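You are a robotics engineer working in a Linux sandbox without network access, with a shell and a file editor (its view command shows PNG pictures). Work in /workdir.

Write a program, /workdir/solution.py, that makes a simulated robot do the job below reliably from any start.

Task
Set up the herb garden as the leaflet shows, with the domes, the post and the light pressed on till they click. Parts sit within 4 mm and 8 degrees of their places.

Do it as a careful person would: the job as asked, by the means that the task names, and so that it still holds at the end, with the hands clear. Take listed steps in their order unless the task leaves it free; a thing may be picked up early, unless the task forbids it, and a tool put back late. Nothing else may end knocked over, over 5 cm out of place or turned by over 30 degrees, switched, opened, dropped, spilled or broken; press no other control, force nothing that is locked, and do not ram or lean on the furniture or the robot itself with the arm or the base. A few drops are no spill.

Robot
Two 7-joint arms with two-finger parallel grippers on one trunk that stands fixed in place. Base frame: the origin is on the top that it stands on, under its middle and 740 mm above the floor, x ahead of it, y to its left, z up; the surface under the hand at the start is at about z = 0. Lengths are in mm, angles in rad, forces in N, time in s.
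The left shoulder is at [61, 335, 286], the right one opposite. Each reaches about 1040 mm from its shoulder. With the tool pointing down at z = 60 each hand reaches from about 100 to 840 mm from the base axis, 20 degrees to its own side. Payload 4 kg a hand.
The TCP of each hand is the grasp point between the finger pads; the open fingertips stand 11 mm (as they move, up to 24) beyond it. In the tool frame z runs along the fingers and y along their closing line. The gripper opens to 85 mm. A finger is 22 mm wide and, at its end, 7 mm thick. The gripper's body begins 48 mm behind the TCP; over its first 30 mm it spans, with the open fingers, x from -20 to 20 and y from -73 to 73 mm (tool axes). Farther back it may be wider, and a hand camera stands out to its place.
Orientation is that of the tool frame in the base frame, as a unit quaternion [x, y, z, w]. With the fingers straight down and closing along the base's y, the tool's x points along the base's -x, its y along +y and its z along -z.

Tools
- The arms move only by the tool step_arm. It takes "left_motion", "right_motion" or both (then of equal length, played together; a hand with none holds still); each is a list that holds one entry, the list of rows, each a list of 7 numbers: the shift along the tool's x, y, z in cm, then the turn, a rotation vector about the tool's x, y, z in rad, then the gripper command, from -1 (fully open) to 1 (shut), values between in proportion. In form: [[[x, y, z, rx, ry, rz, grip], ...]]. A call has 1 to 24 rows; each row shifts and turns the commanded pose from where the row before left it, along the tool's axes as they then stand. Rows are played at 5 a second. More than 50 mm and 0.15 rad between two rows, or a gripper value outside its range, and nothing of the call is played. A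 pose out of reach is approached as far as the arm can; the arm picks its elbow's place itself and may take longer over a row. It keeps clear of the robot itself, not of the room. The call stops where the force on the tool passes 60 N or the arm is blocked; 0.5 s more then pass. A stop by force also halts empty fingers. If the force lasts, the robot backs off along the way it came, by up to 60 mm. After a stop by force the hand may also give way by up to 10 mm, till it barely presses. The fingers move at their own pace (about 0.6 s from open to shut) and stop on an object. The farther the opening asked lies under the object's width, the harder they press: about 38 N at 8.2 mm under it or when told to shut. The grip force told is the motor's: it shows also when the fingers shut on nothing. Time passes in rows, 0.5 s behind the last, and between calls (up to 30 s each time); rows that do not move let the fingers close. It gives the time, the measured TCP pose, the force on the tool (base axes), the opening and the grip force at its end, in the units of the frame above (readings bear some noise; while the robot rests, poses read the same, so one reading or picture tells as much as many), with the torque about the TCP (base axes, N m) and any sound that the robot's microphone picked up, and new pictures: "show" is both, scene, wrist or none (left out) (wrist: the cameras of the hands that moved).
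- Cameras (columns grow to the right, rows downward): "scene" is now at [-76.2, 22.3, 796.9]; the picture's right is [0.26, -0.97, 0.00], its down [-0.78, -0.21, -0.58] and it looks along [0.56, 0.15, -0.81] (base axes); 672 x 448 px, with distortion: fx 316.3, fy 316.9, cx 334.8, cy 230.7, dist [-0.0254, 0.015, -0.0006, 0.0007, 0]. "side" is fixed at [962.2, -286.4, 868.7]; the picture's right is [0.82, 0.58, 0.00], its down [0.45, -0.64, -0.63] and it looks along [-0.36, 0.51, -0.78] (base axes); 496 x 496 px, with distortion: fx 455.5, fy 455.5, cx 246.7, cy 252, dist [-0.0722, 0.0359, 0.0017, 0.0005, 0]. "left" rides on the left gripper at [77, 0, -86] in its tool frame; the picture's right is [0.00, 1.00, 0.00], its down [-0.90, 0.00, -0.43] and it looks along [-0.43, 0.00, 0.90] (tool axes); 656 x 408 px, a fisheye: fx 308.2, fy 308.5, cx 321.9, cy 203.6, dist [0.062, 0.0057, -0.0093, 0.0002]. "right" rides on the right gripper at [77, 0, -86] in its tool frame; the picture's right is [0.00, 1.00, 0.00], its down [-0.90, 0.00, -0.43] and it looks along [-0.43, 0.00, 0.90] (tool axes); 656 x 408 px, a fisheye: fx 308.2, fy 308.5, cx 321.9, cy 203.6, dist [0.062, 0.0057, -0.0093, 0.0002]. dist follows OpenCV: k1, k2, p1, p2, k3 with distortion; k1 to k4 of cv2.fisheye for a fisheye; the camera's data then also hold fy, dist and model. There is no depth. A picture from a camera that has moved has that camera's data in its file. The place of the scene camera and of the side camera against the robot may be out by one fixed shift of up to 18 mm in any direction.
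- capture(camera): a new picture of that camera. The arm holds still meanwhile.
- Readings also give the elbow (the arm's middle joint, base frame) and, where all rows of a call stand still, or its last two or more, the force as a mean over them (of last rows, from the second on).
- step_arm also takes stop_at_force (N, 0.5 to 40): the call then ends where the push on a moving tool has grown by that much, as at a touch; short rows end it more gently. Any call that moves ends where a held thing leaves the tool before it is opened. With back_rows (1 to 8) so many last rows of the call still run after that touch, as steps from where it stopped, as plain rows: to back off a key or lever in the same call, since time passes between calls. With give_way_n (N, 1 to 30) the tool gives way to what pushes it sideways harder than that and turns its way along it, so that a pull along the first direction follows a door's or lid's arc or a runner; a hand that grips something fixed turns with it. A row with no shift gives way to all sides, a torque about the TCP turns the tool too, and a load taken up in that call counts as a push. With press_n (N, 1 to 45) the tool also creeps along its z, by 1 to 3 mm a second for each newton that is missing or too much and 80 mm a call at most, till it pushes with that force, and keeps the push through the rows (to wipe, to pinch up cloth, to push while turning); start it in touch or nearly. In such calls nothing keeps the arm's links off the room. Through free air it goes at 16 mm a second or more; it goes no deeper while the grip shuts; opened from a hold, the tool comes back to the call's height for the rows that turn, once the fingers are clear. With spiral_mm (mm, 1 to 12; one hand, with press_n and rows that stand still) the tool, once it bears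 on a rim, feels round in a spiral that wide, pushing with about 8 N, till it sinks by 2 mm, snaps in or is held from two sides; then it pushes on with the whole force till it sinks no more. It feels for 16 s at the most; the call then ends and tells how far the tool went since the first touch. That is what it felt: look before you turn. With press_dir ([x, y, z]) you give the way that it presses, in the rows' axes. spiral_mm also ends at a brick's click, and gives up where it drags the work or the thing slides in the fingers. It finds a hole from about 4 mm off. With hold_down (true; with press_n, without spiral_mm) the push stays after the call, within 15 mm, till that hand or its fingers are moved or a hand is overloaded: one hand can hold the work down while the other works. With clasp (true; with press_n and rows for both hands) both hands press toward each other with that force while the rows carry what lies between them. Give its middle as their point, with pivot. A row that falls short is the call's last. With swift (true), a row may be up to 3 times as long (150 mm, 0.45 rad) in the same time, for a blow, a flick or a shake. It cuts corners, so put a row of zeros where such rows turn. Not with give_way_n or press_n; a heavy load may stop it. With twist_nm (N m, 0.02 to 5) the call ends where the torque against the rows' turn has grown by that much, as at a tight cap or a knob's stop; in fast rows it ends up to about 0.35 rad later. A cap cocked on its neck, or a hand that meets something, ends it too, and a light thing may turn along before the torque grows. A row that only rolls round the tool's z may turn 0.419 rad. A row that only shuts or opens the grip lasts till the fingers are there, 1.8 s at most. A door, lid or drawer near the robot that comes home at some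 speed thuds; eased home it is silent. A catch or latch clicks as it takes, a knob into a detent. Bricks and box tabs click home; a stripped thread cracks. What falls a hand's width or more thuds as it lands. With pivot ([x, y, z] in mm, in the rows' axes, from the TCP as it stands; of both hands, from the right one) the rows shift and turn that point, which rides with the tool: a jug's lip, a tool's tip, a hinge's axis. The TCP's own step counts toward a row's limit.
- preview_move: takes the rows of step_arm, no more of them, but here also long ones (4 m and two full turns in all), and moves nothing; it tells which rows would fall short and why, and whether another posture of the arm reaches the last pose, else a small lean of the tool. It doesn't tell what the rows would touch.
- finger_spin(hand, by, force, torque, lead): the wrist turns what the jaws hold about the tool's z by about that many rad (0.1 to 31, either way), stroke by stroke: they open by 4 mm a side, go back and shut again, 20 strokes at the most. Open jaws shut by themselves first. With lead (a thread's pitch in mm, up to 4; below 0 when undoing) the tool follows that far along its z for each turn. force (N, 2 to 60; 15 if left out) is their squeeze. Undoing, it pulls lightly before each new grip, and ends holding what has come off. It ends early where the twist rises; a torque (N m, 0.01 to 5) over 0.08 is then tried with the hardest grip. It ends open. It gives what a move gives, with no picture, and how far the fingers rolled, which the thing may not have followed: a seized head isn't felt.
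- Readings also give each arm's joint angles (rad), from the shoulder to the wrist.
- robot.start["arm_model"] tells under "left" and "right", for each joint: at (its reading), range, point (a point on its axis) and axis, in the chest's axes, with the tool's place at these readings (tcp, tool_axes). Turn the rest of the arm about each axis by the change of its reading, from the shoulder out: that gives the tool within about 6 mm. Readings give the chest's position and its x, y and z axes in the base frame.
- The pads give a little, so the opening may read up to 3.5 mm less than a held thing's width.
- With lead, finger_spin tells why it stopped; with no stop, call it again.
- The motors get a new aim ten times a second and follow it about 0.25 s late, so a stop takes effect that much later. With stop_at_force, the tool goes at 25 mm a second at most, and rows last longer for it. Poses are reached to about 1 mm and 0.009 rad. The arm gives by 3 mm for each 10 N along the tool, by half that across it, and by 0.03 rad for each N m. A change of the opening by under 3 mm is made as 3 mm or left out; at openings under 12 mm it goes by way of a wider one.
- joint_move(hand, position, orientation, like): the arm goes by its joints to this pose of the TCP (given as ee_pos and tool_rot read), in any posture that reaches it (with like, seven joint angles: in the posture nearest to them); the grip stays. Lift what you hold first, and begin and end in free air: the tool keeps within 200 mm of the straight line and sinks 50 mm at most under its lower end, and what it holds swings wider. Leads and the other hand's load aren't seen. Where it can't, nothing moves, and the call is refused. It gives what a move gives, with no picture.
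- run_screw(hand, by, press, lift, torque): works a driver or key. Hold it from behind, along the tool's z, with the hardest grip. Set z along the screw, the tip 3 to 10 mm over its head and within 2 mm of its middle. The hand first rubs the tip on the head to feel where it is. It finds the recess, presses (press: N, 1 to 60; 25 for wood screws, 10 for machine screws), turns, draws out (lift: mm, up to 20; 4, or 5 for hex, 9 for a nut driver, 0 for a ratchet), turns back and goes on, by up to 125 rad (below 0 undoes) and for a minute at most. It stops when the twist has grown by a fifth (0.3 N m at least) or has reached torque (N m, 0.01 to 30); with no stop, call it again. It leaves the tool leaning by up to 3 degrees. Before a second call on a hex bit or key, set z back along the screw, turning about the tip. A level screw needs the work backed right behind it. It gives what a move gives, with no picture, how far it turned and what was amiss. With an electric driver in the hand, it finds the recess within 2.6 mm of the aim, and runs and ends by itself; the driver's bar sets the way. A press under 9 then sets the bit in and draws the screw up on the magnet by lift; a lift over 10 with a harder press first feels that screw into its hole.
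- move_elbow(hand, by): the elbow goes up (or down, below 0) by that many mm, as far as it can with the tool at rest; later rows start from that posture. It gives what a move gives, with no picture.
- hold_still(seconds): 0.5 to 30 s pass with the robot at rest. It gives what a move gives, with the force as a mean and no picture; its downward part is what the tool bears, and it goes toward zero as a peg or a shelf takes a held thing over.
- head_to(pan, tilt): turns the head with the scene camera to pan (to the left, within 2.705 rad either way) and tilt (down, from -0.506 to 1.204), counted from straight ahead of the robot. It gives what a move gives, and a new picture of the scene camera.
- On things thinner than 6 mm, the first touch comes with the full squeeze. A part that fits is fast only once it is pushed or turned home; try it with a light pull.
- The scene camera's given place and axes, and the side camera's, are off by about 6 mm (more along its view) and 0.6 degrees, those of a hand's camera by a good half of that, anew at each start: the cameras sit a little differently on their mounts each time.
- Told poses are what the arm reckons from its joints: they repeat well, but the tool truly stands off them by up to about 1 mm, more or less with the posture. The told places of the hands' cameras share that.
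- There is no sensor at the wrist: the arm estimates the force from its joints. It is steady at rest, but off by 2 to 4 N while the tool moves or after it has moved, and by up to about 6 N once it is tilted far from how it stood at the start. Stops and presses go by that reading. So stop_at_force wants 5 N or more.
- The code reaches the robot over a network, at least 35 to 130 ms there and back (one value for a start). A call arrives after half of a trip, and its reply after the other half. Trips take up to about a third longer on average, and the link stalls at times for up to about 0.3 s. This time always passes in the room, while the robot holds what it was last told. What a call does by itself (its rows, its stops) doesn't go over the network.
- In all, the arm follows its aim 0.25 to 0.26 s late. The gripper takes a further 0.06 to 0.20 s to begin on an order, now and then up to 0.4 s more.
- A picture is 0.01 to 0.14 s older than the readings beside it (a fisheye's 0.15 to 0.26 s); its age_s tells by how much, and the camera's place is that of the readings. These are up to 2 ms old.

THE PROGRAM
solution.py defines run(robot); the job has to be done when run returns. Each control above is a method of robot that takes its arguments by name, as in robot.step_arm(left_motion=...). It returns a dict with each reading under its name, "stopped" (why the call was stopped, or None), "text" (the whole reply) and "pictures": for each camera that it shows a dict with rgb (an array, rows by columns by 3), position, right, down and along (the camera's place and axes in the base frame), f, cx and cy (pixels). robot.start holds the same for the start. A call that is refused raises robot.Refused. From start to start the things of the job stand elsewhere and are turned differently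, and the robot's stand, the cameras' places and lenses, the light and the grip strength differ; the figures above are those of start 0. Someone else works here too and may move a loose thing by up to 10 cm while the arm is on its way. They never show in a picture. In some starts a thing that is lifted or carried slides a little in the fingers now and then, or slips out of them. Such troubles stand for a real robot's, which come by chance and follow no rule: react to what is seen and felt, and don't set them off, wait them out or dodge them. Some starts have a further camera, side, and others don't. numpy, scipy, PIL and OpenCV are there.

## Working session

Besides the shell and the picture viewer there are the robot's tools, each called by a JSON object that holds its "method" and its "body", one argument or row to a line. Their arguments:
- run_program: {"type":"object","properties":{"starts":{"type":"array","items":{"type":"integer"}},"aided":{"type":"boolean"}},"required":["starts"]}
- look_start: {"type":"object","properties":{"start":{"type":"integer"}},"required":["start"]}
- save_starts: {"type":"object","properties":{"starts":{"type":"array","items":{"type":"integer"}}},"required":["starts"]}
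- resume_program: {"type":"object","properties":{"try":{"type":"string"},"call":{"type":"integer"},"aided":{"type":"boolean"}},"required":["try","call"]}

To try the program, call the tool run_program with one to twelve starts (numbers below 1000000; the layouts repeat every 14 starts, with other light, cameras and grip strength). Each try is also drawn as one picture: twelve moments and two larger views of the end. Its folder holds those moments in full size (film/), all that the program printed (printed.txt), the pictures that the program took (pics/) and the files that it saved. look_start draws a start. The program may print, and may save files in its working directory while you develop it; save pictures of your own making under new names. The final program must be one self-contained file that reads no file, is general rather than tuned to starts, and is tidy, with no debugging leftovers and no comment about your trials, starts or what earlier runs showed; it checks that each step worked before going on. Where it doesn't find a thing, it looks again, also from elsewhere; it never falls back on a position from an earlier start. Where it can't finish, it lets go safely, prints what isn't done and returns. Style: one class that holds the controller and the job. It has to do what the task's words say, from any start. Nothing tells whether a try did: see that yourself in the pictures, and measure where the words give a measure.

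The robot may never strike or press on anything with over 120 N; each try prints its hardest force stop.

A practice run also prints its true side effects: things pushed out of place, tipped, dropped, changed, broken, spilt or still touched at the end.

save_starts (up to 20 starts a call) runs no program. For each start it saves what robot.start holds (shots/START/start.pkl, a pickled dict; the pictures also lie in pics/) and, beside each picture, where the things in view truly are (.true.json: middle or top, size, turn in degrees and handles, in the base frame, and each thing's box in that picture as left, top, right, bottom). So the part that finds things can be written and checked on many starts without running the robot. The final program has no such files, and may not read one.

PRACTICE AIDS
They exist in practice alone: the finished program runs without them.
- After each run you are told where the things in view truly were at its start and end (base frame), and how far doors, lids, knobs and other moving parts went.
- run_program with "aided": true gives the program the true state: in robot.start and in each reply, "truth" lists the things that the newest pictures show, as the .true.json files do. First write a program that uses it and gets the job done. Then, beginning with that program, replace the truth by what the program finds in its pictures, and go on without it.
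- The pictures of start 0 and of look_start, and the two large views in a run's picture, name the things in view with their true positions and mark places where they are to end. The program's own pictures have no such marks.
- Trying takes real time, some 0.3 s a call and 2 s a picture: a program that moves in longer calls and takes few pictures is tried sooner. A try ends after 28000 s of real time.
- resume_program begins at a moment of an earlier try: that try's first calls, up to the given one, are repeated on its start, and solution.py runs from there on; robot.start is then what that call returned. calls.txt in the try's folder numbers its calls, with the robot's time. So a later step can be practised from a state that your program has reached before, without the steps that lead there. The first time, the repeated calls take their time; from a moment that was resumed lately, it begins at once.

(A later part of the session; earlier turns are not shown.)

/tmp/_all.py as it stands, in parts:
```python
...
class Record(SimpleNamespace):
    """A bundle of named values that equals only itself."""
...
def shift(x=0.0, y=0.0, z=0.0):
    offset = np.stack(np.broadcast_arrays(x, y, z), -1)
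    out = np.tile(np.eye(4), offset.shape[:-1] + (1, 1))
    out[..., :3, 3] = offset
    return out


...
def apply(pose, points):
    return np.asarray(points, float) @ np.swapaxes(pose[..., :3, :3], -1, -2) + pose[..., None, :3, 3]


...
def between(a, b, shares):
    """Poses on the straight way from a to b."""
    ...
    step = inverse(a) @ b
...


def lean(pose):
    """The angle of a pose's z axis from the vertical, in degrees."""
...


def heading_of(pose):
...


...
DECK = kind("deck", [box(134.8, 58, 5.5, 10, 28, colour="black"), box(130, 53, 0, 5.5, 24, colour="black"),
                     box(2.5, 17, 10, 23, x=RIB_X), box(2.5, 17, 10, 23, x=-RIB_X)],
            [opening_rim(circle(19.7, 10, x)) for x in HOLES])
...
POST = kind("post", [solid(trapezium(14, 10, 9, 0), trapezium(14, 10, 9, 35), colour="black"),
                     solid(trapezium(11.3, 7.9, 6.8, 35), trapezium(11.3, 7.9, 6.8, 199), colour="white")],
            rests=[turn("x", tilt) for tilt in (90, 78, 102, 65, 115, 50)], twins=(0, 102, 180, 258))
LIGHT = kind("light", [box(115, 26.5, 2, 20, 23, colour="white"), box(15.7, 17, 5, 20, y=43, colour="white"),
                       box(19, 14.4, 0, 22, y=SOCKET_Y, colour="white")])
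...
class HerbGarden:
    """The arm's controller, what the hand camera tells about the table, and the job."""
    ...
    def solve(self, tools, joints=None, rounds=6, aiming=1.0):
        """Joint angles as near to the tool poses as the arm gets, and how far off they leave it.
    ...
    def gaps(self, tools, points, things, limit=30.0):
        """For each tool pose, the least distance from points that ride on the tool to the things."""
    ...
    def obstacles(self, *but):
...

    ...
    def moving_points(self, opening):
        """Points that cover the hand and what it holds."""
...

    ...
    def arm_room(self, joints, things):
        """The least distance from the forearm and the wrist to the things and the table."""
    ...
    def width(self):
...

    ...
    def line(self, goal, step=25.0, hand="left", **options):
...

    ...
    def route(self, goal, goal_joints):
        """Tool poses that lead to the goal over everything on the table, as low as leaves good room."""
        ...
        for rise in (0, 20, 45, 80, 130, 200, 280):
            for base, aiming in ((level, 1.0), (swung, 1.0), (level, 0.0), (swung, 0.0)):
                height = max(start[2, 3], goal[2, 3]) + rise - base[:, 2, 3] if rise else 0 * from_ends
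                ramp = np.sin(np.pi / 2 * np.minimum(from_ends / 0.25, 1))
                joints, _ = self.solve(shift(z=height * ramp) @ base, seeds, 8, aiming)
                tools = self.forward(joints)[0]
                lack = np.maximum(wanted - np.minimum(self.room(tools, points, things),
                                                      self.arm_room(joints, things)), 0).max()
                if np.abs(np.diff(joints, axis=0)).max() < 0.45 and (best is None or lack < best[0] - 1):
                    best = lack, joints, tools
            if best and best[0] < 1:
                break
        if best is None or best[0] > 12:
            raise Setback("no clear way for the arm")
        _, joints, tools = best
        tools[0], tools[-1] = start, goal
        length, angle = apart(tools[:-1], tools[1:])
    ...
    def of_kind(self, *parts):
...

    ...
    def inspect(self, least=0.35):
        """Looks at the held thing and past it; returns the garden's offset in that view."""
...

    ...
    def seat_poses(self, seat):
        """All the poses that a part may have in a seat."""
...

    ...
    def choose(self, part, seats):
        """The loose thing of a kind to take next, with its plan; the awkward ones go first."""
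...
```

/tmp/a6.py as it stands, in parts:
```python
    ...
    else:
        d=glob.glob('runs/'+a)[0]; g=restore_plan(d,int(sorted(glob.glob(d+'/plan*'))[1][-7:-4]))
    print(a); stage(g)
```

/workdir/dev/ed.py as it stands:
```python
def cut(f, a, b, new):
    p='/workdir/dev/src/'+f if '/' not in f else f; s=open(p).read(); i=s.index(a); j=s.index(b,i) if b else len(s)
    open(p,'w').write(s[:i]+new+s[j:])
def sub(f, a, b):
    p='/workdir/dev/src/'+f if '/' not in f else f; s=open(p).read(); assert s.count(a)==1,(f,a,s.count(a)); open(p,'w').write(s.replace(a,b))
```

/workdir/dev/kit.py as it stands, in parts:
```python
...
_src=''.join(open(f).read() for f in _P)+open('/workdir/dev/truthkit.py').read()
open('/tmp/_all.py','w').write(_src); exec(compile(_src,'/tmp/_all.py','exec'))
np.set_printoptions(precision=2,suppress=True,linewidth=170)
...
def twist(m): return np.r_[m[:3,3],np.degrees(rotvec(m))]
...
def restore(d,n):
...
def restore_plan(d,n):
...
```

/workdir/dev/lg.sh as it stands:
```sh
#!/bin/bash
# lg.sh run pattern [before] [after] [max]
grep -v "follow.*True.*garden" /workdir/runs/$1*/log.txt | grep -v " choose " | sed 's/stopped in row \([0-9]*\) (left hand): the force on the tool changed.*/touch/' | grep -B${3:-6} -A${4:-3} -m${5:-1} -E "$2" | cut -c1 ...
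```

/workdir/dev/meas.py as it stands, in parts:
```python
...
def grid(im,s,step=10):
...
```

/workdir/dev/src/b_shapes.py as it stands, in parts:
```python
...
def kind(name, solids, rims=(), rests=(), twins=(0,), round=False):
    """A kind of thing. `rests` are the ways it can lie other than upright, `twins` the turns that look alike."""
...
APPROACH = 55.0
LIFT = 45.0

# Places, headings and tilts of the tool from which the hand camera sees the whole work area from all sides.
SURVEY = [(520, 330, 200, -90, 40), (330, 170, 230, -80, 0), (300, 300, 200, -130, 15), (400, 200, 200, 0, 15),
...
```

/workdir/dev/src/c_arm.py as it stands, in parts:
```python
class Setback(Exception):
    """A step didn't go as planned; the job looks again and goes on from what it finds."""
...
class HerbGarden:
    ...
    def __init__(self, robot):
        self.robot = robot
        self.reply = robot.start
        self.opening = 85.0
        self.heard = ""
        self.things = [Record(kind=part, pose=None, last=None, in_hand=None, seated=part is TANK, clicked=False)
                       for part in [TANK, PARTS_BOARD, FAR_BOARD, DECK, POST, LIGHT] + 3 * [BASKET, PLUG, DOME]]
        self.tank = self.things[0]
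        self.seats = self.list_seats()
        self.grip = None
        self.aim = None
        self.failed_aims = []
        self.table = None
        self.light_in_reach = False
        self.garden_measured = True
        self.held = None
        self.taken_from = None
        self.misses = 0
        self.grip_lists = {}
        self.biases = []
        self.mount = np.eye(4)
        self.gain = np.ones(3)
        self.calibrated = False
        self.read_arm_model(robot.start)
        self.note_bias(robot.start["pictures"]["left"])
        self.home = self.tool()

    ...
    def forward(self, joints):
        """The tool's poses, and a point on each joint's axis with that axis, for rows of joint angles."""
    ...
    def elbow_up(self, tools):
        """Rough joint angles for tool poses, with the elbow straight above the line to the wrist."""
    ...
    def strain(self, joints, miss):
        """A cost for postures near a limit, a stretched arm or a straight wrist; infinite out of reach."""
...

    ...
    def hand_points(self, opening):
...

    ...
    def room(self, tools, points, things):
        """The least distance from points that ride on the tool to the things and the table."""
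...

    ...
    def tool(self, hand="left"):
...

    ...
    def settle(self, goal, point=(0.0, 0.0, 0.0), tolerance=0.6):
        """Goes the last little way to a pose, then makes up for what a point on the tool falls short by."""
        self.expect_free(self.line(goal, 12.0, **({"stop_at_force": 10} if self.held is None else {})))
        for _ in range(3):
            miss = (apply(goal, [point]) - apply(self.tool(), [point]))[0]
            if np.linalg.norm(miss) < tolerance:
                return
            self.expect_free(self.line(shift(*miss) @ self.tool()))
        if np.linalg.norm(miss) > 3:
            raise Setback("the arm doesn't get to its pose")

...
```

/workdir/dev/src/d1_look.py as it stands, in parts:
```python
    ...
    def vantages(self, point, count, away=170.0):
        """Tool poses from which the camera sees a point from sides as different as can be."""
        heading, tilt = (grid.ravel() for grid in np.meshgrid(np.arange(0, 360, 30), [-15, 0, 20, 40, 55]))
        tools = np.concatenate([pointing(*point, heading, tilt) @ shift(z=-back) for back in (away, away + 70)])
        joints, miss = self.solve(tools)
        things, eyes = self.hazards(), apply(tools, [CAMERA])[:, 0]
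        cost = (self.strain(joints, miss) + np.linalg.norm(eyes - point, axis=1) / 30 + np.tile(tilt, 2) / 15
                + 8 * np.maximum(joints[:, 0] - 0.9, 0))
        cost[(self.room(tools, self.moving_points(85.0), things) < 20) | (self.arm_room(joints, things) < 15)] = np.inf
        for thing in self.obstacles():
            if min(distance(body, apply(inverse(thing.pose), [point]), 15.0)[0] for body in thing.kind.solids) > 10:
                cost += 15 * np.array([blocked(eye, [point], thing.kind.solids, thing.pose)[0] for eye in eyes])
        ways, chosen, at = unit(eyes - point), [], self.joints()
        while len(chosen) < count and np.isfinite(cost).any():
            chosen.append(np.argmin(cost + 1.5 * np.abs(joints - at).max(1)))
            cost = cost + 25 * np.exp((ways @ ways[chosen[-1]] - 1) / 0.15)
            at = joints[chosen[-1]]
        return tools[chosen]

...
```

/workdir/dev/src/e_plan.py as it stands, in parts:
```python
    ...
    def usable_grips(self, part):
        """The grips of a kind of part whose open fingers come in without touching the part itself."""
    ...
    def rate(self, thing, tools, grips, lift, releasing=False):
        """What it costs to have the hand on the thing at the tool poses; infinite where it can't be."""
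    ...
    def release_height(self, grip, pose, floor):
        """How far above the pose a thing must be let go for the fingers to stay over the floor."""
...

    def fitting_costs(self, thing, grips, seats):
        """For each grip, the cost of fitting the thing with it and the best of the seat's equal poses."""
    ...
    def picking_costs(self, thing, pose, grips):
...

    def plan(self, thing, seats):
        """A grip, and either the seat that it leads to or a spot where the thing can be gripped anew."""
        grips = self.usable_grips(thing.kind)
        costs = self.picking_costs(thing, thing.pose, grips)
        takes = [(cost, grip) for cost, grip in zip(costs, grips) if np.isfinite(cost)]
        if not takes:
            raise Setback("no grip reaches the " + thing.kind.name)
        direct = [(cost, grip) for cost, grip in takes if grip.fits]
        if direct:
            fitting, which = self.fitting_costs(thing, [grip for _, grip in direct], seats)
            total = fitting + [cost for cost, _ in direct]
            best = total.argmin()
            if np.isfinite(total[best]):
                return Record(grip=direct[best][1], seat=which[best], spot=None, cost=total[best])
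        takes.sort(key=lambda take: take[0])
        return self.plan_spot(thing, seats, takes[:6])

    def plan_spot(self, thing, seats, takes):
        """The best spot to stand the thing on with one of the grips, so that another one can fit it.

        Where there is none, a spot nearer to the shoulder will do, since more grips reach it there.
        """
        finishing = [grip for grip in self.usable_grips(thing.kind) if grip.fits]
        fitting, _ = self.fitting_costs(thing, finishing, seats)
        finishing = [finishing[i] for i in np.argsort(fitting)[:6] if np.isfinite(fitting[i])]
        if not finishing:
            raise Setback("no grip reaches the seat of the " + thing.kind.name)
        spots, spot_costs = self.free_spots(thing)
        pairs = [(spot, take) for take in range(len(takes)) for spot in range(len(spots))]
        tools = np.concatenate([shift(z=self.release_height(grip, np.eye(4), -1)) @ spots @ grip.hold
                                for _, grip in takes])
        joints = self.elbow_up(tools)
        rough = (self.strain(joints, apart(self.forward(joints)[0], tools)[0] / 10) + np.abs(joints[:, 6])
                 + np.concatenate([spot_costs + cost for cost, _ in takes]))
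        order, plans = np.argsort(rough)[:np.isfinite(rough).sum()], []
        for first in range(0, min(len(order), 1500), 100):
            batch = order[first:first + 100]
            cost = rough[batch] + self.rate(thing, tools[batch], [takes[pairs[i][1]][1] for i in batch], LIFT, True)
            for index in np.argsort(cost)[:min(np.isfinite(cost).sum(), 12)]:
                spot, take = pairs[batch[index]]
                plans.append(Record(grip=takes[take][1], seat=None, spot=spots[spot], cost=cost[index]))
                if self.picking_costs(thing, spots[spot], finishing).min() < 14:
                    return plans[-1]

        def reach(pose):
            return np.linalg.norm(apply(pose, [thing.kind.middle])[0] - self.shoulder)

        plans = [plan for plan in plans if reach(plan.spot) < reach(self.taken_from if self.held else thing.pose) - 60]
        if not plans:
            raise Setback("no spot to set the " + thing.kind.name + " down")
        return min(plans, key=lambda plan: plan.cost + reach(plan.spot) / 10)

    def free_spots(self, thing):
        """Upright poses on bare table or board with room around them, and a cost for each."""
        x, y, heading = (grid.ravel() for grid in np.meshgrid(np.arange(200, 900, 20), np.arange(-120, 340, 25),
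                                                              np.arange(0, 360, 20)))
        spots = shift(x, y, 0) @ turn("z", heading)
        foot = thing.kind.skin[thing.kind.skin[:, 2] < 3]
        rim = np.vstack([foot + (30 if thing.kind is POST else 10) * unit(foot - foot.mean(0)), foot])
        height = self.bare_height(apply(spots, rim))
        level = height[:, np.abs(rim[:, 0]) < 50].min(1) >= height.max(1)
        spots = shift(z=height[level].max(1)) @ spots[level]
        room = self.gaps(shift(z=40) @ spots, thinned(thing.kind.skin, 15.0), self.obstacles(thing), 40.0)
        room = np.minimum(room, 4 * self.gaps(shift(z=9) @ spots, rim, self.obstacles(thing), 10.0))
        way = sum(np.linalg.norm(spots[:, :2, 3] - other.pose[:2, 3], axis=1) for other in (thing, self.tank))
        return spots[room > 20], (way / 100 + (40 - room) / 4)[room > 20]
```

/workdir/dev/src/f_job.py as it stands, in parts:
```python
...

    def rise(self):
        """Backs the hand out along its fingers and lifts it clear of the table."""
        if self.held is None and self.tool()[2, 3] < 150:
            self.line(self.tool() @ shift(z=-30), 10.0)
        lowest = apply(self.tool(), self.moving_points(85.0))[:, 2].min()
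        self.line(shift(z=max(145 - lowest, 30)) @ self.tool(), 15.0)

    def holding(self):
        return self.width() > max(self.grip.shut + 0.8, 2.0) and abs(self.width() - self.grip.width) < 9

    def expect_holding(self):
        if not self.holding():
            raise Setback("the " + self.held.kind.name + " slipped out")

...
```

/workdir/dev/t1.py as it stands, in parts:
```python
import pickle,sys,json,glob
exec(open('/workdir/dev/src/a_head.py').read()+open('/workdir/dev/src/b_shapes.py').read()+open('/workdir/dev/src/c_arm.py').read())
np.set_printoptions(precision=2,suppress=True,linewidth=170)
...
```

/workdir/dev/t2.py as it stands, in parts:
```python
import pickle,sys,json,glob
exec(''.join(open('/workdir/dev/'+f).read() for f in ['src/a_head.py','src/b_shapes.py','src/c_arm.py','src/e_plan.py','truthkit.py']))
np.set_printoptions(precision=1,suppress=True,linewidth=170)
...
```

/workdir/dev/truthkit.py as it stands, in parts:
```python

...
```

```bash
cd /workdir && cat > /tmp/e5.py <<'EOF'
exec(open('/workdir/dev/ed.py').read())
cut('e_plan.py','        takes.sort(key','    def free_spots(','''        takes.sort(key=lambda take: take[0])
        return self.plan_spot(thing, seats, takes[:20])

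    def rough_costs(self, spots, grips):
        """For each spot and grip, a quick estimate of the cost that leaves out what stands around."""
        tools = (spots[:, None] @ np.array([grip.hold for grip in grips])).reshape(-1, 4, 4)
        joints = self.elbow_up(tools)
        cost = self.strain(joints, np.linalg.norm((self.forward(joints)[0] - tools)[:, :3, 3], axis=1) / 5)
        return (cost + np.abs(joints[:, 6])).reshape(len(spots), -1)

    def plan_spot(self, thing, seats, takes):
        """The best spot to stand the thing on with one of the grips, on the way to a grip that can fit it."""
        grips = [grip for grip in self.usable_grips(thing.kind) if self.room(
            grip.tool[None], self.hand_points(grip.wide), [])[0] > 0.7]
        spots, spot_costs = self.free_spots(thing, 100000 // len(grips))
        fits = np.array([grip.fits for grip in grips])
        to_go = np.full(len(grips), np.inf)
        to_go[fits] = self.fitting_costs(thing, [grip for grip in grips if grip.fits], seats)[0]
        if not np.isfinite(to_go).any():
            raise Setback("no grip reaches the seat of the " + thing.kind.name)
        table = self.rough_costs(spots, grips) + [grip.cost for grip in grips]
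        for _ in range(2):
            from_spot = spot_costs + (table + to_go).min(1)
            to_go = np.minimum(to_go, REGRIP_COST + (table + from_spot[:, None]).min(0))
        so_far = spot_costs[:, None] + [cost for cost, _ in takes]
        rough = so_far + self.rough_costs(spots, [grip for _, grip in takes]) + (table + to_go).min(1)[:, None]
        order, plans, onward = np.argsort(rough, None)[:min(np.isfinite(rough).sum(), 1200)], [], {}
        for first in range(0, len(order), 60):
            spot, take = np.unravel_index(order[first:first + 60], rough.shape)
            used = [takes[i][1] for i in take]
            tools = np.array([shift(z=self.release_height(grip, np.eye(4), -1)) @ pose @ grip.hold
                              for pose, grip in zip(spots[spot], used)])
            cost = so_far[spot, take] + self.rate(thing, tools, used, LIFT, True)
            for i in np.flatnonzero(np.isfinite(cost))[:10]:
                if spot[i] not in onward:
                    best = np.argsort(table[spot[i]] + to_go)[:8]
                    onward[spot[i]] = (self.picking_costs(thing, spots[spot[i]], [grips[j] for j in best])
                                       + to_go[best]).min()
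                plans.append(Record(grip=used[i], seat=None, spot=spots[spot[i]], cost=cost[i] + onward[spot[i]]))
            if plans and min(plan.cost for plan in plans) < rough[spot[-1], take[-1]] + 10:
                break
        if not any(np.isfinite(plan.cost) for plan in plans):
            raise Setback("no spot to set the " + thing.kind.name + " down")
        return min(plans, key=lambda plan: plan.cost)

''')
sub('e_plan.py','''    def free_spots(self, thing):
        """Upright poses on bare table or board with room around them, and a cost for each."""
        x, y, heading = (grid.ravel() for grid in np.meshgrid(np.arange(200, 900, 20), np.arange(-120, 340, 25),
                                                              np.arange(0, 360, 20)))
''','''    def free_spots(self, thing, most):
        """Upright poses on bare table or board with room around them, and a cost for each."""
        x, y, heading = self.chance.uniform([200, -120, 0], [960, 360, 360], (25000, 3)).T
''')
sub('e_plan.py','''        return spots[room > 20], (way / 100 + (40 - room) / 4)[room > 20]''','''        kept = np.flatnonzero(room > 20)[:most]
        return spots[kept], (way / 100 + (40 - room) / 4)[kept]''')
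sub('c_arm.py','''        self.grip_lists = {}
''','''        self.grip_lists = {}
        self.chance = np.random.default_rng(0)
''')
sub('b_shapes.py','''LIFT = 45.0
''','''LIFT = 45.0
REGRIP_COST = 20.0
''')
EOF
python /tmp/e5.py; python /tmp/a6.py 024_start4 024_start5 024_start6 024_start7 023_start0 023_start2 023_start3 023_start8 022_start1 39 40 41
```

```text
024_start4
  light [952. 168.  10.   0.  -0. -92.]
   4s cost 46 grip [-0. 56.] lean 50 head -2 -> [ 819.  256.   10. -130.]
   0s cost 26 grip [ 0. 66.] lean 20 head 140
   finally cost 26 True
024_start5
  light [853. 187.  10.  -0.   0. -94.]
   0s cost 4 grip [-0. 62.] lean 30 head -4
   finally cost 4 True
024_start6
  light [961. 138.  10.  -0.   0. -74.]
   FAIL no spot to set the light down
024_start7
  light [1032.  224.    8.    8.    6.  132.]
   4s cost 31 grip [ 0. 94.] lean 54 head 18 -> [945. 181.  10.  72.]
   0s cost 3 grip [ 0. 81.] lean 20 head -18
   finally cost 3 True
023_start0
  light [959. 165.   9.   1.   5.   4.]
   4s cost 14 grip [-55.   0.] lean 35 head 3 -> [720. 197.  10. -92.]
   0s cost 1 grip [-0. 69.] lean 10 head -2
   finally cost 1 True
023_start2
  light [1026.  178.   10.    0.    0.  100.]
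   FAIL no spot to set the light down
023_start3
  light [1033.  134.    9.    1.    5.    8.]
   4s cost 17 grip [-59.   0.] lean 51 head 6 -> [843. 179.  10.  43.]
   0s cost 2 grip [ 0. 78.] lean 10 head -47
   finally cost 2 True
023_start8
  light [1017.  251.   10.    0.    0. -165.]
   4s cost 18 grip [83. -0.] lean 40 head 15 -> [ 803.  194.   10. -120.]
   0s cost 4 grip [-0. 66.] lean 20 head -30
   finally cost 4 True
022_start1
  light [997. 171.  10.   0.   0.  82.]
   0s cost 4 grip [ 0. 85.] lean 30 head -8
   finally cost 4 True
39
  light [1004.  154.    8.    0.    0.  -28.]
   4s cost 14 grip [-55.   0.] lean 40 head -28 -> [824. 166.  10.  51.]
   0s cost 2 grip [ 0. 78.] lean 10 head -39
   finally cost 2 True
40
  light [1018.  240.   10.   -0.   -0. -168.]
   4s cost 17 grip [55. -0.] lean 40 head 12 -> [843. 190.  10. 108.]
   0s cost 3 grip [ 0. 78.] lean 10 head 18
   finally cost 3 True
41
  light [977. 200.  10.   0.   0. -89.]
   4s cost 61 grip [-0. 54.] lean 56 head 1 -> [847. 204.  10. -41.]
   4s cost 14 grip [-51.   0.] lean 25 head -41 -> [880. 186.  10.  31.]
   0s cost 4 grip [ 0. 85.] lean 30 head -59
   finally cost 4 True
```

```bash
cd /workdir && sed -i "s#d=glob.glob('runs/'+a)\[0\]; g=restore_plan(d,int(sorted(glob.glob(d+'/plan\*'))\[1\]\[-7:-4\]))#d=glob.glob('runs/'+a)[0]; g=next(g for f in sorted(glob.glob(d+'/plan*')) for g in [restore_plan(d,int(f[-7:-4]))] if g.seats[0].thing)#" /tmp/a6.py && cp /tmp/a6.py dev/t14.py && python /tmp/a6.py 024_start6 023_start2; cat > /tmp/a7.py <<'EOF'
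exec(open('/workdir/dev/kit.py').read())
np.set_printoptions(precision=0)
# replay every plan of the runs that needed a spot
for d in sorted(glob.glob('runs/02[34]_*')):
    for f in sorted(glob.glob(d+'/plan*')):
        g=restore_plan(d,int(f[-7:-4]))
        part=next((s.kind for s in g.seats if s.thing is None),None)
        if part in (None,DECK,LIGHT) or any(t.pose is None for t in g.things): continue
        if part is not POST and not any(lean(t.pose)>45 for t in g.of_kind(part)): continue
        free=[s for s in g.seats if s.kind is part and s.thing is None]; t0=time.time()
        try: t,p=g.choose(part,np.concatenate([g.seat_poses(s) for s in free]))
        except Setback as e: print(f,'FAIL',e); continue
        T=t.pose@p.grip.tool
        print(f[5:],part.name,'%.0fs cost %.0f tilt %.0f'%(time.time()-t0,p.cost,lean(t.pose)),p.grip.hold[:3,3],'lean %.0f'%(180-lean(T)),'' if p.spot is None else twist(p.spot)[[0,1,2,5]])
EOF
python /tmp/a7.py
```

```text
024_start6
  light [961. 138.  10.  -0.   0. -74.]
   5s cost 25 grip [-0. 54.] lean 56 head 4 -> [ 788.  208.   10. -109.]
   0s cost 3 grip [-0. 66.] lean 20 head -19
   finally cost 3 True
023_start2
  light [1026.  178.   10.    0.    0.  100.]
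   4s cost 15 grip [ 0. 89.] lean 40 head 10 -> [872. 182.  10. 108.]
   0s cost 2 grip [ 0. 78.] lean 10 head 18
   finally cost 2 True
023_start0/plan044.pkl plug 0s cost 17 tilt 82 [ 5. 17. 52.] lean 15 
023_start0/plan084.pkl post 2s cost 19 tilt 90 [  0.  14. 190.] lean 20 [723.  96.  10. 132.]
023_start2/plan095.pkl post 2s cost 16 tilt 90 [  0.  14. 190.] lean 20 [673. 117.   0.  47.]
023_start2/plan101.pkl post 0s cost 2 tilt 0 [ -0.  -0. 199.] lean 0 
023_start3/plan021.pkl basket 0s cost 11 tilt 76 [-3. 11. 53.] lean 15 
023_start3/plan026.pkl basket 0s cost 11 tilt 76 [-3. 11. 53.] lean 15 
023_start8/plan057.pkl plug 0s cost 12 tilt 83 [-5. 17. 52.] lean 15 
023_start8/plan101.pkl post 2s cost 16 tilt 90 [  0.  14. 190.] lean 20 [673. 117.   0.  47.]
023_start8/plan107.pkl post 0s cost 1 tilt 0 [  0.   0. 199.] lean 0 
024_start4/plan021.pkl basket 0s cost 10 tilt 75 [ 6. 10. 53.] lean 29 
024_start5/plan072.pkl post 2s cost 17 tilt 90 [  0.  14. 190.] lean 20 [710. 222.  10.  51.]
024_start5/plan078.pkl post 0s cost 3 tilt 0 [  2.  -0. 199.] lean 10 
024_start6/plan027.pkl basket 0s cost 9 tilt 75 [ 6. 10. 53.] lean 29 
024_start6/plan032.pkl basket 0s cost 9 tilt 75 [ 6. 10. 53.] lean 29 
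024_start6/plan042.pkl basket 0s cost 21 tilt 75 [-3. 11. 55.] lean 21 
024_start6/plan091.pkl post 2s cost 16 tilt 90 [  0.  14. 190.] lean 20 [455.  85.   0. 141.]
024_start6/plan097.pkl post 2s cost 16 tilt 90 [  0.  14. 190.] lean 20 [455.  85.   0. 141.]
024_start6/plan103.pkl post 0s cost 1 tilt 0 [  0.   0. 199.] lean 0 
024_start7/plan077.pkl post 2s cost 15 tilt 90 [  0.  14. 190.] lean 20 [488. 132.   0. 147.]
024_start7/plan083.pkl post 0s cost 1 tilt 0 [ -0.  -0. 199.] lean 0 
```

```bash
cd /workdir && W=170 dev/lg.sh 024_start5 "no clear way" 5 4; echo; W=150 dev/lg.sh 024_start6 "left the tool;" 3 3 6 | cut -c1-190; for s in 5 6 7; do echo $s; grep -E "stop_at_force': 7|press_n|PRESS|review|garden [a-z]" runs/024_start$s/log.txt | grep -v "press_n': 3}" | sed "s/stopped in row.*/touch/; s/'//g; s/stop_at_force/saf/" | cut -c8-150 | tail -14; done
```

```text
 568.2   follow v90 None agree 0.76->0.76/41 moved [0. 0. 0.] 0.0 garden
 568.2   follow v90 True agree 0.84->0.90/51 moved [ 0.2  0.1 -2.6] 0.9 light at [565.8 206.9 240.8] tilt 1.0 yaw -87.8 | err [-0.6 -0.3 -1.2] true tilt 2 yaw -88
 585.0   follow v93 True agree 0.75->0.76/985 moved [ 0.3  0.7 -0. ] 0.0 tank at [551.7 206.5  38.8] tilt 0.0 yaw -87.6 | err [ 0.3  0.3 -0.2] true tilt 0 yaw -88
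 585.0 garden tank 0.78/152 deck 0.87/223 post 0.63/36 light 0.63/241 basket 0.78/28 plug 0.00/0 dome 0.81/78 basket 0.69/39 plug 0.00/0 dome 0.76/64 basket 0.82/41 plug 
 585.0 review True
Setback: no clear way for the arm
The herb garden is set up.

  63.4 FETCH deck at [791.9 202.5  21.5] tilt 0.0 yaw -104.0 | err [ 0.4  0.9 -0.5] true tilt 0 yaw 76 grip at [-43.   -3.5  38.3] lean 8 head -14 w 5
  99.3   follow v12 True agree 0.77->0.77/131 moved [ 0.1 -0.4  0.1] 0.1 deck at [792.1 202.1  21.6] tilt 0.1 yaw -103.9 | err [ 0.6  0.5 -0.5] true t
 102.5   follow v13 True agree 0.72->0.73/121 moved [-0.3 -0.1  0.1] 0.1 deck at [791.8 202.   21.6] tilt 0.1 yaw -103.8 | err [ 0.3  0.4 -0.4] true t
 109.2      {} [799.3 244.3  93.5] F [-1.3 -0.7 -1. ] w 0.0  stopped in row 4 (left hand): the held thing left the tool; the commanded pose is now the
Setback: stopped in row 4 (left hand): the held thing left the tool; the commanded pose is now the measured one
 139.9   follow v17 False agree 0.29->0.29/278 moved [0. 0. 0.] 0.0 deck at [570.7 163.7  83.5] tilt 0.0 yaw -79.8 | err [-223.8  -42.8   61.5] true t
 139.9   follow v17 False agree 0.17->0.17/446 moved [0. 0. 0.] 0.0 deck at [793.1 201.6  66.3] tilt 0.2 yaw -104.2 | err [-1.4 -4.9 44.2] true tilt 0
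 139.9 find_missing 4 views up to v17 True ['deck at [794.2 207.6  21.5] tilt 0.0 yaw 75.4 | err [-0.3  1.  -0.5] true tilt 0 yaw 75']
--
 565.5 FETCH post at [166.7 215.4  23.6] tilt 90.1 yaw -1.6 | err [-0.8 -0.2 -0.5] true tilt 90 yaw -2 grip at [  0.   14.2 190.2] lean 20 head -92 w 
 571.8   follow v91 True agree 0.64->0.65/64 moved [ 1.1 -0.8  0.1] 0.2 post at [167.5 214.7  23.6] tilt 90.1 yaw -1.8 | err [-0.  -0.9 -0.5] true til
 574.9   follow v92 True agree 0.65->0.74/61 moved [-0.1  3.6  0.1] 0.0 post at [167.3 218.3  23.6] tilt 90.1 yaw -1.8 | err [-0.2  2.7 -0.4] true til
 580.0      {} [163.1 127.3  83.2] F [-0.4  0.1 -1.1] w 0.0  stopped in row 4 (left hand): the held thing left the tool; the commanded pose is now the
Setback: stopped in row 4 (left hand): the held thing left the tool; the commanded pose is now the measured one
 607.2   follow v96 False agree 0.11->0.11/24 moved [0. 0. 0.] 0.0 post at [643.3 176.9 149.5] tilt 0.0 yaw -79.4 | err [476.8 -37.6 125.5] true tilt 
 607.2   follow v96 False agree 0.16->0.16/281 moved [0. 0. 0.] 0.0 post at [166.1 218.   69.1] tilt 90.1 yaw -1.9 | err [-0.4  3.4 45.1] true tilt 90
 607.2 find_missing 4 views up to v96 True ['post at [166.1 213.8  24.3] tilt 90.0 yaw -1.6 | err [-0.4 -0.7  0.3] true tilt 90 yaw -2']
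--
 702.1 FETCH light at [877.8 159.7  20.9] tilt 0.0 yaw -80.3 | err [-0.7  0.2 -0.1] true tilt 0 yaw -80 grip at [-0.  61.8 29.7] lean 30 head 10 w 38.
 706.5   follow v111 True agree 0.92->0.93/69 moved [ 0.2 -0.3 -0. ] 0.1 light at [878.  159.4  20.9] tilt 0.1 yaw -80.4 | err [-0.5 -0.1 -0.1] true t
 709.6   follow v112 True agree 0.85->0.86/47 moved [-0.  -0.3  0. ] 0.0 light at [877.9 159.2  20.9] tilt 0.0 yaw -80.4 | err [-0.6 -0.4 -0.1] true t
 717.0      {} [909.  164.5  85.4] F [-0.5  0.2  1. ] w 14.0  stopped in row 4 (left hand): the held thing left the tool; the commanded pose is now th
Setback: stopped in row 4 (left hand): the held thing left the tool; the commanded pose is now the measured one
 744.9   follow v116 False agree 0.29->0.29/31 moved [0. 0. 0.] 0.0 light at [600.4 168.4 242.7] tilt 0.1 yaw -79.8 | err [-279.1    6.8  221.7] true 
 744.9   follow v116 False agree 0.19->0.19/363 moved [0. 0. 0.] 0.0 light at [877.8 159.2  66.6] tilt 0.1 yaw -80.7 | err [-1.7 -2.3 45.5] true tilt 
 744.9 find_missing 4 views up to v116 True ['light at [879.6 161.9  21. ] tilt 0.0 yaw -80.6 | err [ 0.1  0.3 -0. ] true tilt 0 yaw -81']
5
     {press_n: 10} off [-0.  -0.8  1.4] F [-5.8  2.4  9.7] w 48.1   
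     {press_n: 22} off [-0.3 -1.4 -0.3] F [-8.5  1.1 23.5] w 48.1 heard: snap  
     {saf: 7} off [-0.4  1.8  0.8] F [-0.2  1.1  8.3] w 48.8   
     {press_n: 22} off [-0.5  2.  -0.7] F [-3.2  1.2 21.1] w 48.8 heard: snap  
     {saf: 7} off [-0.6  0.6  0.8] F [-1.5  1.8  6.4] w 48.8   
     {press_n: 22} off [-0.3  1.  -1.1] F [-4.7  3.5 21.8] w 48.3 heard: snap  
     {saf: 7} off [-0.5 -0.2  1. ] F [0.2 1.  1.7] w 12.9  touch
     {press_n: 30} off [ 1.8 -1.2 -0.4] F [-4.4 -0.4 29.3] w 13.1 heard: snap  
     {saf: 7} off [0.  0.1 9.5] F [ 0.2 -1.5 -4.6] w 38.0  touch
     {press_n: 10} off [ 0.5 -0.1  4.9] F [-4.1 -0.7  8. ] w 38.0   
     {press_n: 34} off [ 4.5 -1.4 -0.8] F [-4.8 -0.3 30.8] w 38.0 heard: snap  
garden tank 0.78/152 deck 0.87/223 post 0.63/36 light 0.63/241 basket 0.78/28 plug 0.00/0 dome 0.81/78 basket 0.69/39 plug 0.00/0 dome 0.76/64 
review True
b garden is set up.
6
     {saf: 7} off [-1.1  0.9  1. ] F [-2.4  0.5  6.2] w 47.9   
     {press_n: 22} off [-1.1  0.9 -0.4] F [-5.  -0.3 21.6] w 47.9 heard: snap  
     {saf: 7} off [-0.7 -0.7  8.2] F [-0.5 -0.4 -0.2] w 47.9  touch
     {press_n: 10} off [ 0.2 -0.2  6.4] F [-1.9 -0.2 10.1] w 47.9   
     {press_n: 12, spiral_mm: 4} off [-1.5 -0.8  1.1] F [-2.   0.2  1.5] w 47.9  touch
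     {press_n: 22} off [-1.  -0.7 -0.4] F [-8.3  3.6 22.4] w 47.9 heard: snap  
     {saf: 7} off [-0.5  0.   1.2] F [-1.8  0.   0.4] w 13.0  touch
     {press_n: 30} off [ 1.   0.1 -0.1] F [-5.9  1.7 29.2] w 13.0 heard: snap  
     {saf: 7} off [ 0.4 -0.3 10.5] F [-1.   1.1 -5.1] w 38.2  touch
     {press_n: 10} off [ 0.9 -0.6  6.3] F [-1.3  1.5  8.1] w 38.2   
     {press_n: 34} off [ 2.2 -0.6  0.8] F [-6.3  4.5 31.2] w 38.2 heard: snap  
garden tank 0.74/131 deck 0.94/162 post 0.68/13 light 0.72/307 basket 0.79/35 plug 0.00/0 dome 0.75/46 basket 0.86/38 plug 0.00/0 dome 0.74/69 
review True
b garden is set up.
7
     {press_n: 22} off [ 0.5 -2.7 -1.3] F [-10.8  -2.2  21.7] w 48.8 heard: snap  
     {saf: 7} off [-0.1 -0.2  6.1] F [-3.  -1.  -1.4] w 48.1  touch
     {press_n: 10} off [ 0.7 -0.3  0. ] F [-5.4  0.   9.1] w 48.1   
     {press_n: 22} off [ 0.6 -0.4 -1.1] F [-10.7   1.8  23.2] w 48.1 heard: snap  
     {saf: 7} off [-0.1 -0.4  0.5] F [-1.9  0.2  2.5] w 48.8  touch
     {press_n: 22} off [ 1.1 -0.4 -1.1] F [-6.   0.8 20.8] w 48.8 heard: snap  
     {saf: 7} off [ 0.7 -0.5  1.3] F [-1.8 -2.2 -0.2] w 12.9  touch
     {press_n: 30} off [ 2.8 -1.3 -2.2] F [-5.7  0.1 25.9] w 13.1 heard: snap  
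     {saf: 7} off [-0.4 -0.3 13.7] F [-1.6 -0.1 -2.8] w 38.0  touch
     {press_n: 10} off [-0.1 -0.3  4.7] F [-6.7  0.8  7.3] w 38.0   
     {press_n: 34} off [ 1.4 -0.2 -3.3] F [-13.2   2.1  27.4] w 38.0 heard: snap  
garden tank 0.73/161 deck 0.86/200 post 0.72/83 light 0.62/243 basket 0.71/40 plug 0.00/0 dome 0.69/69 basket 0.71/34 plug 0.00/0 dome 0.73/74 
review True
b garden is set up.
```

```bash
cd /workdir && cat > /tmp/a8.py <<'EOF'
exec(open('/workdir/dev/kit.py').read())
np.set_printoptions(precision=2)
g,v,r=restore('runs/024_start5',93)
print(g.limits)
print(g.joints(), g.tool()[:3,3], heading_of(g.tool()),180-lean(g.tool()))
j,m=g.solve(g.home[None]); print(j,m,g.home[:3,3])
src=open('/tmp/_all.py').read()
import inspect,textwrap
code=textwrap.dedent(inspect.getsource(HerbGarden.route)).replace("            if np.abs(np.diff(joints","            print(rise,aiming,base is level,'lack %.0f step %.2f'%(lack,np.abs(np.diff(joints,axis=0)).max()),np.argmin(self.room(tools,points,things)),self.room(tools,points,things).min(),self.arm_room(joints,things).min())\n            if np.abs(np.diff(joints")
exec(code)
try: route(g,g.home,j[0])
except Setback as e: print(e)
EOF
python /tmp/a8.py
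```

```text
[[-3.05 -2.2  -3.05  0.03 -3.05 -2.04 -3.05]
 [ 3.05  2.2   3.05  2.53  3.05  2.04  3.05]]
[ 0.79  0.89 -0.37  1.44  1.02  1.64 -2.53] [485.4   85.24 179.21] 59.68252026405088 55.405373701214074
[[-0.41  0.43  0.    1.3  -0.    1.42 -2.73]] [0.] [506.3 521.5 310.4]
0 1.0 True lack 31 step 0.04 18 -8.948983192443848 23.786727219541078
0 1.0 False lack 31 step 0.04 13 -8.983530044555664 24.349994602522884
0 0.0 True lack 31 step 0.04 16 -8.985913276672363 24.150723695316046
0 0.0 False lack 31 step 0.04 13 -8.983530044555664 24.349994602522884
20 1.0 True lack 19 step 0.04 3 2.6551720957995713 23.786727219541078
20 1.0 False lack 21 step 0.04 3 1.4361837750313384 24.349994602522884
20 0.0 True lack 20 step 0.05 3 2.2385202155983706 24.150723695316046
20 0.0 False lack 21 step 0.04 3 0.9965551284134335 24.349994602522884
45 1.0 True lack 18 step 0.05 2 3.5025211572647095 23.786727219541078
45 1.0 False lack 19 step 0.05 3 2.7352244547264206 24.349994602522884
45 0.0 True lack 20 step 0.05 2 2.313334513255242 24.150723695316046
45 0.0 False lack 21 step 0.05 2 1.0719819061631881 24.349994602522884
80 1.0 True lack 19 step 0.06 2 2.652292230102333 23.786727219541078
80 1.0 False lack 21 step 0.06 2 1.434616904504196 24.349994602522884
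80 0.0 True lack 20 step 0.06 2 2.2557711467628963 24.150723695316046
80 0.0 False lack 21 step 0.05 2 1.0141236419420494 24.349994602522884
130 1.0 True lack 18 step 0.08 2 4.057470221900857 23.786727219541078
130 1.0 False lack 19 step 0.08 2 2.735250080010317 24.349994602522884
130 0.0 True lack 16 step 0.07 2 5.9408173253521 24.150723695316046
130 0.0 False lack 17 step 0.07 2 4.61377355012111 24.349994602522884
200 1.0 True lack 17 step 0.24 1 4.823637962341309 23.786727219541078
200 1.0 False lack 17 step 0.28 1 5.090561628341675 24.349994602522884
200 0.0 True lack 19 step 0.08 1 3.319994870450314 24.150723695316046
200 0.0 False lack 19 step 0.08 1 3.138926525901468 24.349994602522884
280 1.0 True lack 19 step 0.33 1 2.651495540871565 23.786727219541078
280 1.0 False lack 21 step 0.36 1 1.4341683353678008 24.349994602522884
280 0.0 True lack 20 step 0.11 1 2.2606140573157774 24.150723695316046
280 0.0 False lack 21 step 0.11 1 1.0192365691157335 24.349994602522884
no clear way for the arm
```

```bash
cd /workdir && cat > /tmp/e6.py <<'EOF'
exec(open('/workdir/dev/ed.py').read())
cut('f_job.py','    def rise(self):','    def holding(','''    def rise(self):
        """Lifts the hand clear of the table, after backing it out along its fingers as far as that takes."""
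        start, points, ways = self.tool(), self.moving_points(max(self.opening, self.width())), []
        for back in (30, 70, 120) if self.held is None and start[2, 3] < 150 else (0, 30, 70, 120):
            out = start @ shift(z=-back)
            top = shift(z=max(145 - apply(out, points)[:, 2].min(), 30)) @ out
            room = self.gaps(between(out, top, [0.35, 0.7, 1]), points, self.obstacles(), 4.0).min()
            ways.append((room - back / 30, out, top))
        _, out, top = max(ways, key=lambda way: way[0])
        self.line(out, 10.0)
        self.line(top, 15.0)

''')
sub('d1_look.py','''        cost[(self.room(tools, self.moving_points(85.0), things) < 20) | (self.arm_room(joints, things) < 15)] = np.inf
''','''        room = np.min([self.room(shift(z=up) @ tools, self.moving_points(85.0), things) for up in (0, 40, 80, 120)], 0)
        cost[(room < 20) | (self.arm_room(joints, things) < 15)] = np.inf
''')
EOF
python /tmp/e6.py && dev/mk.sh
```

```text
(no output)
```

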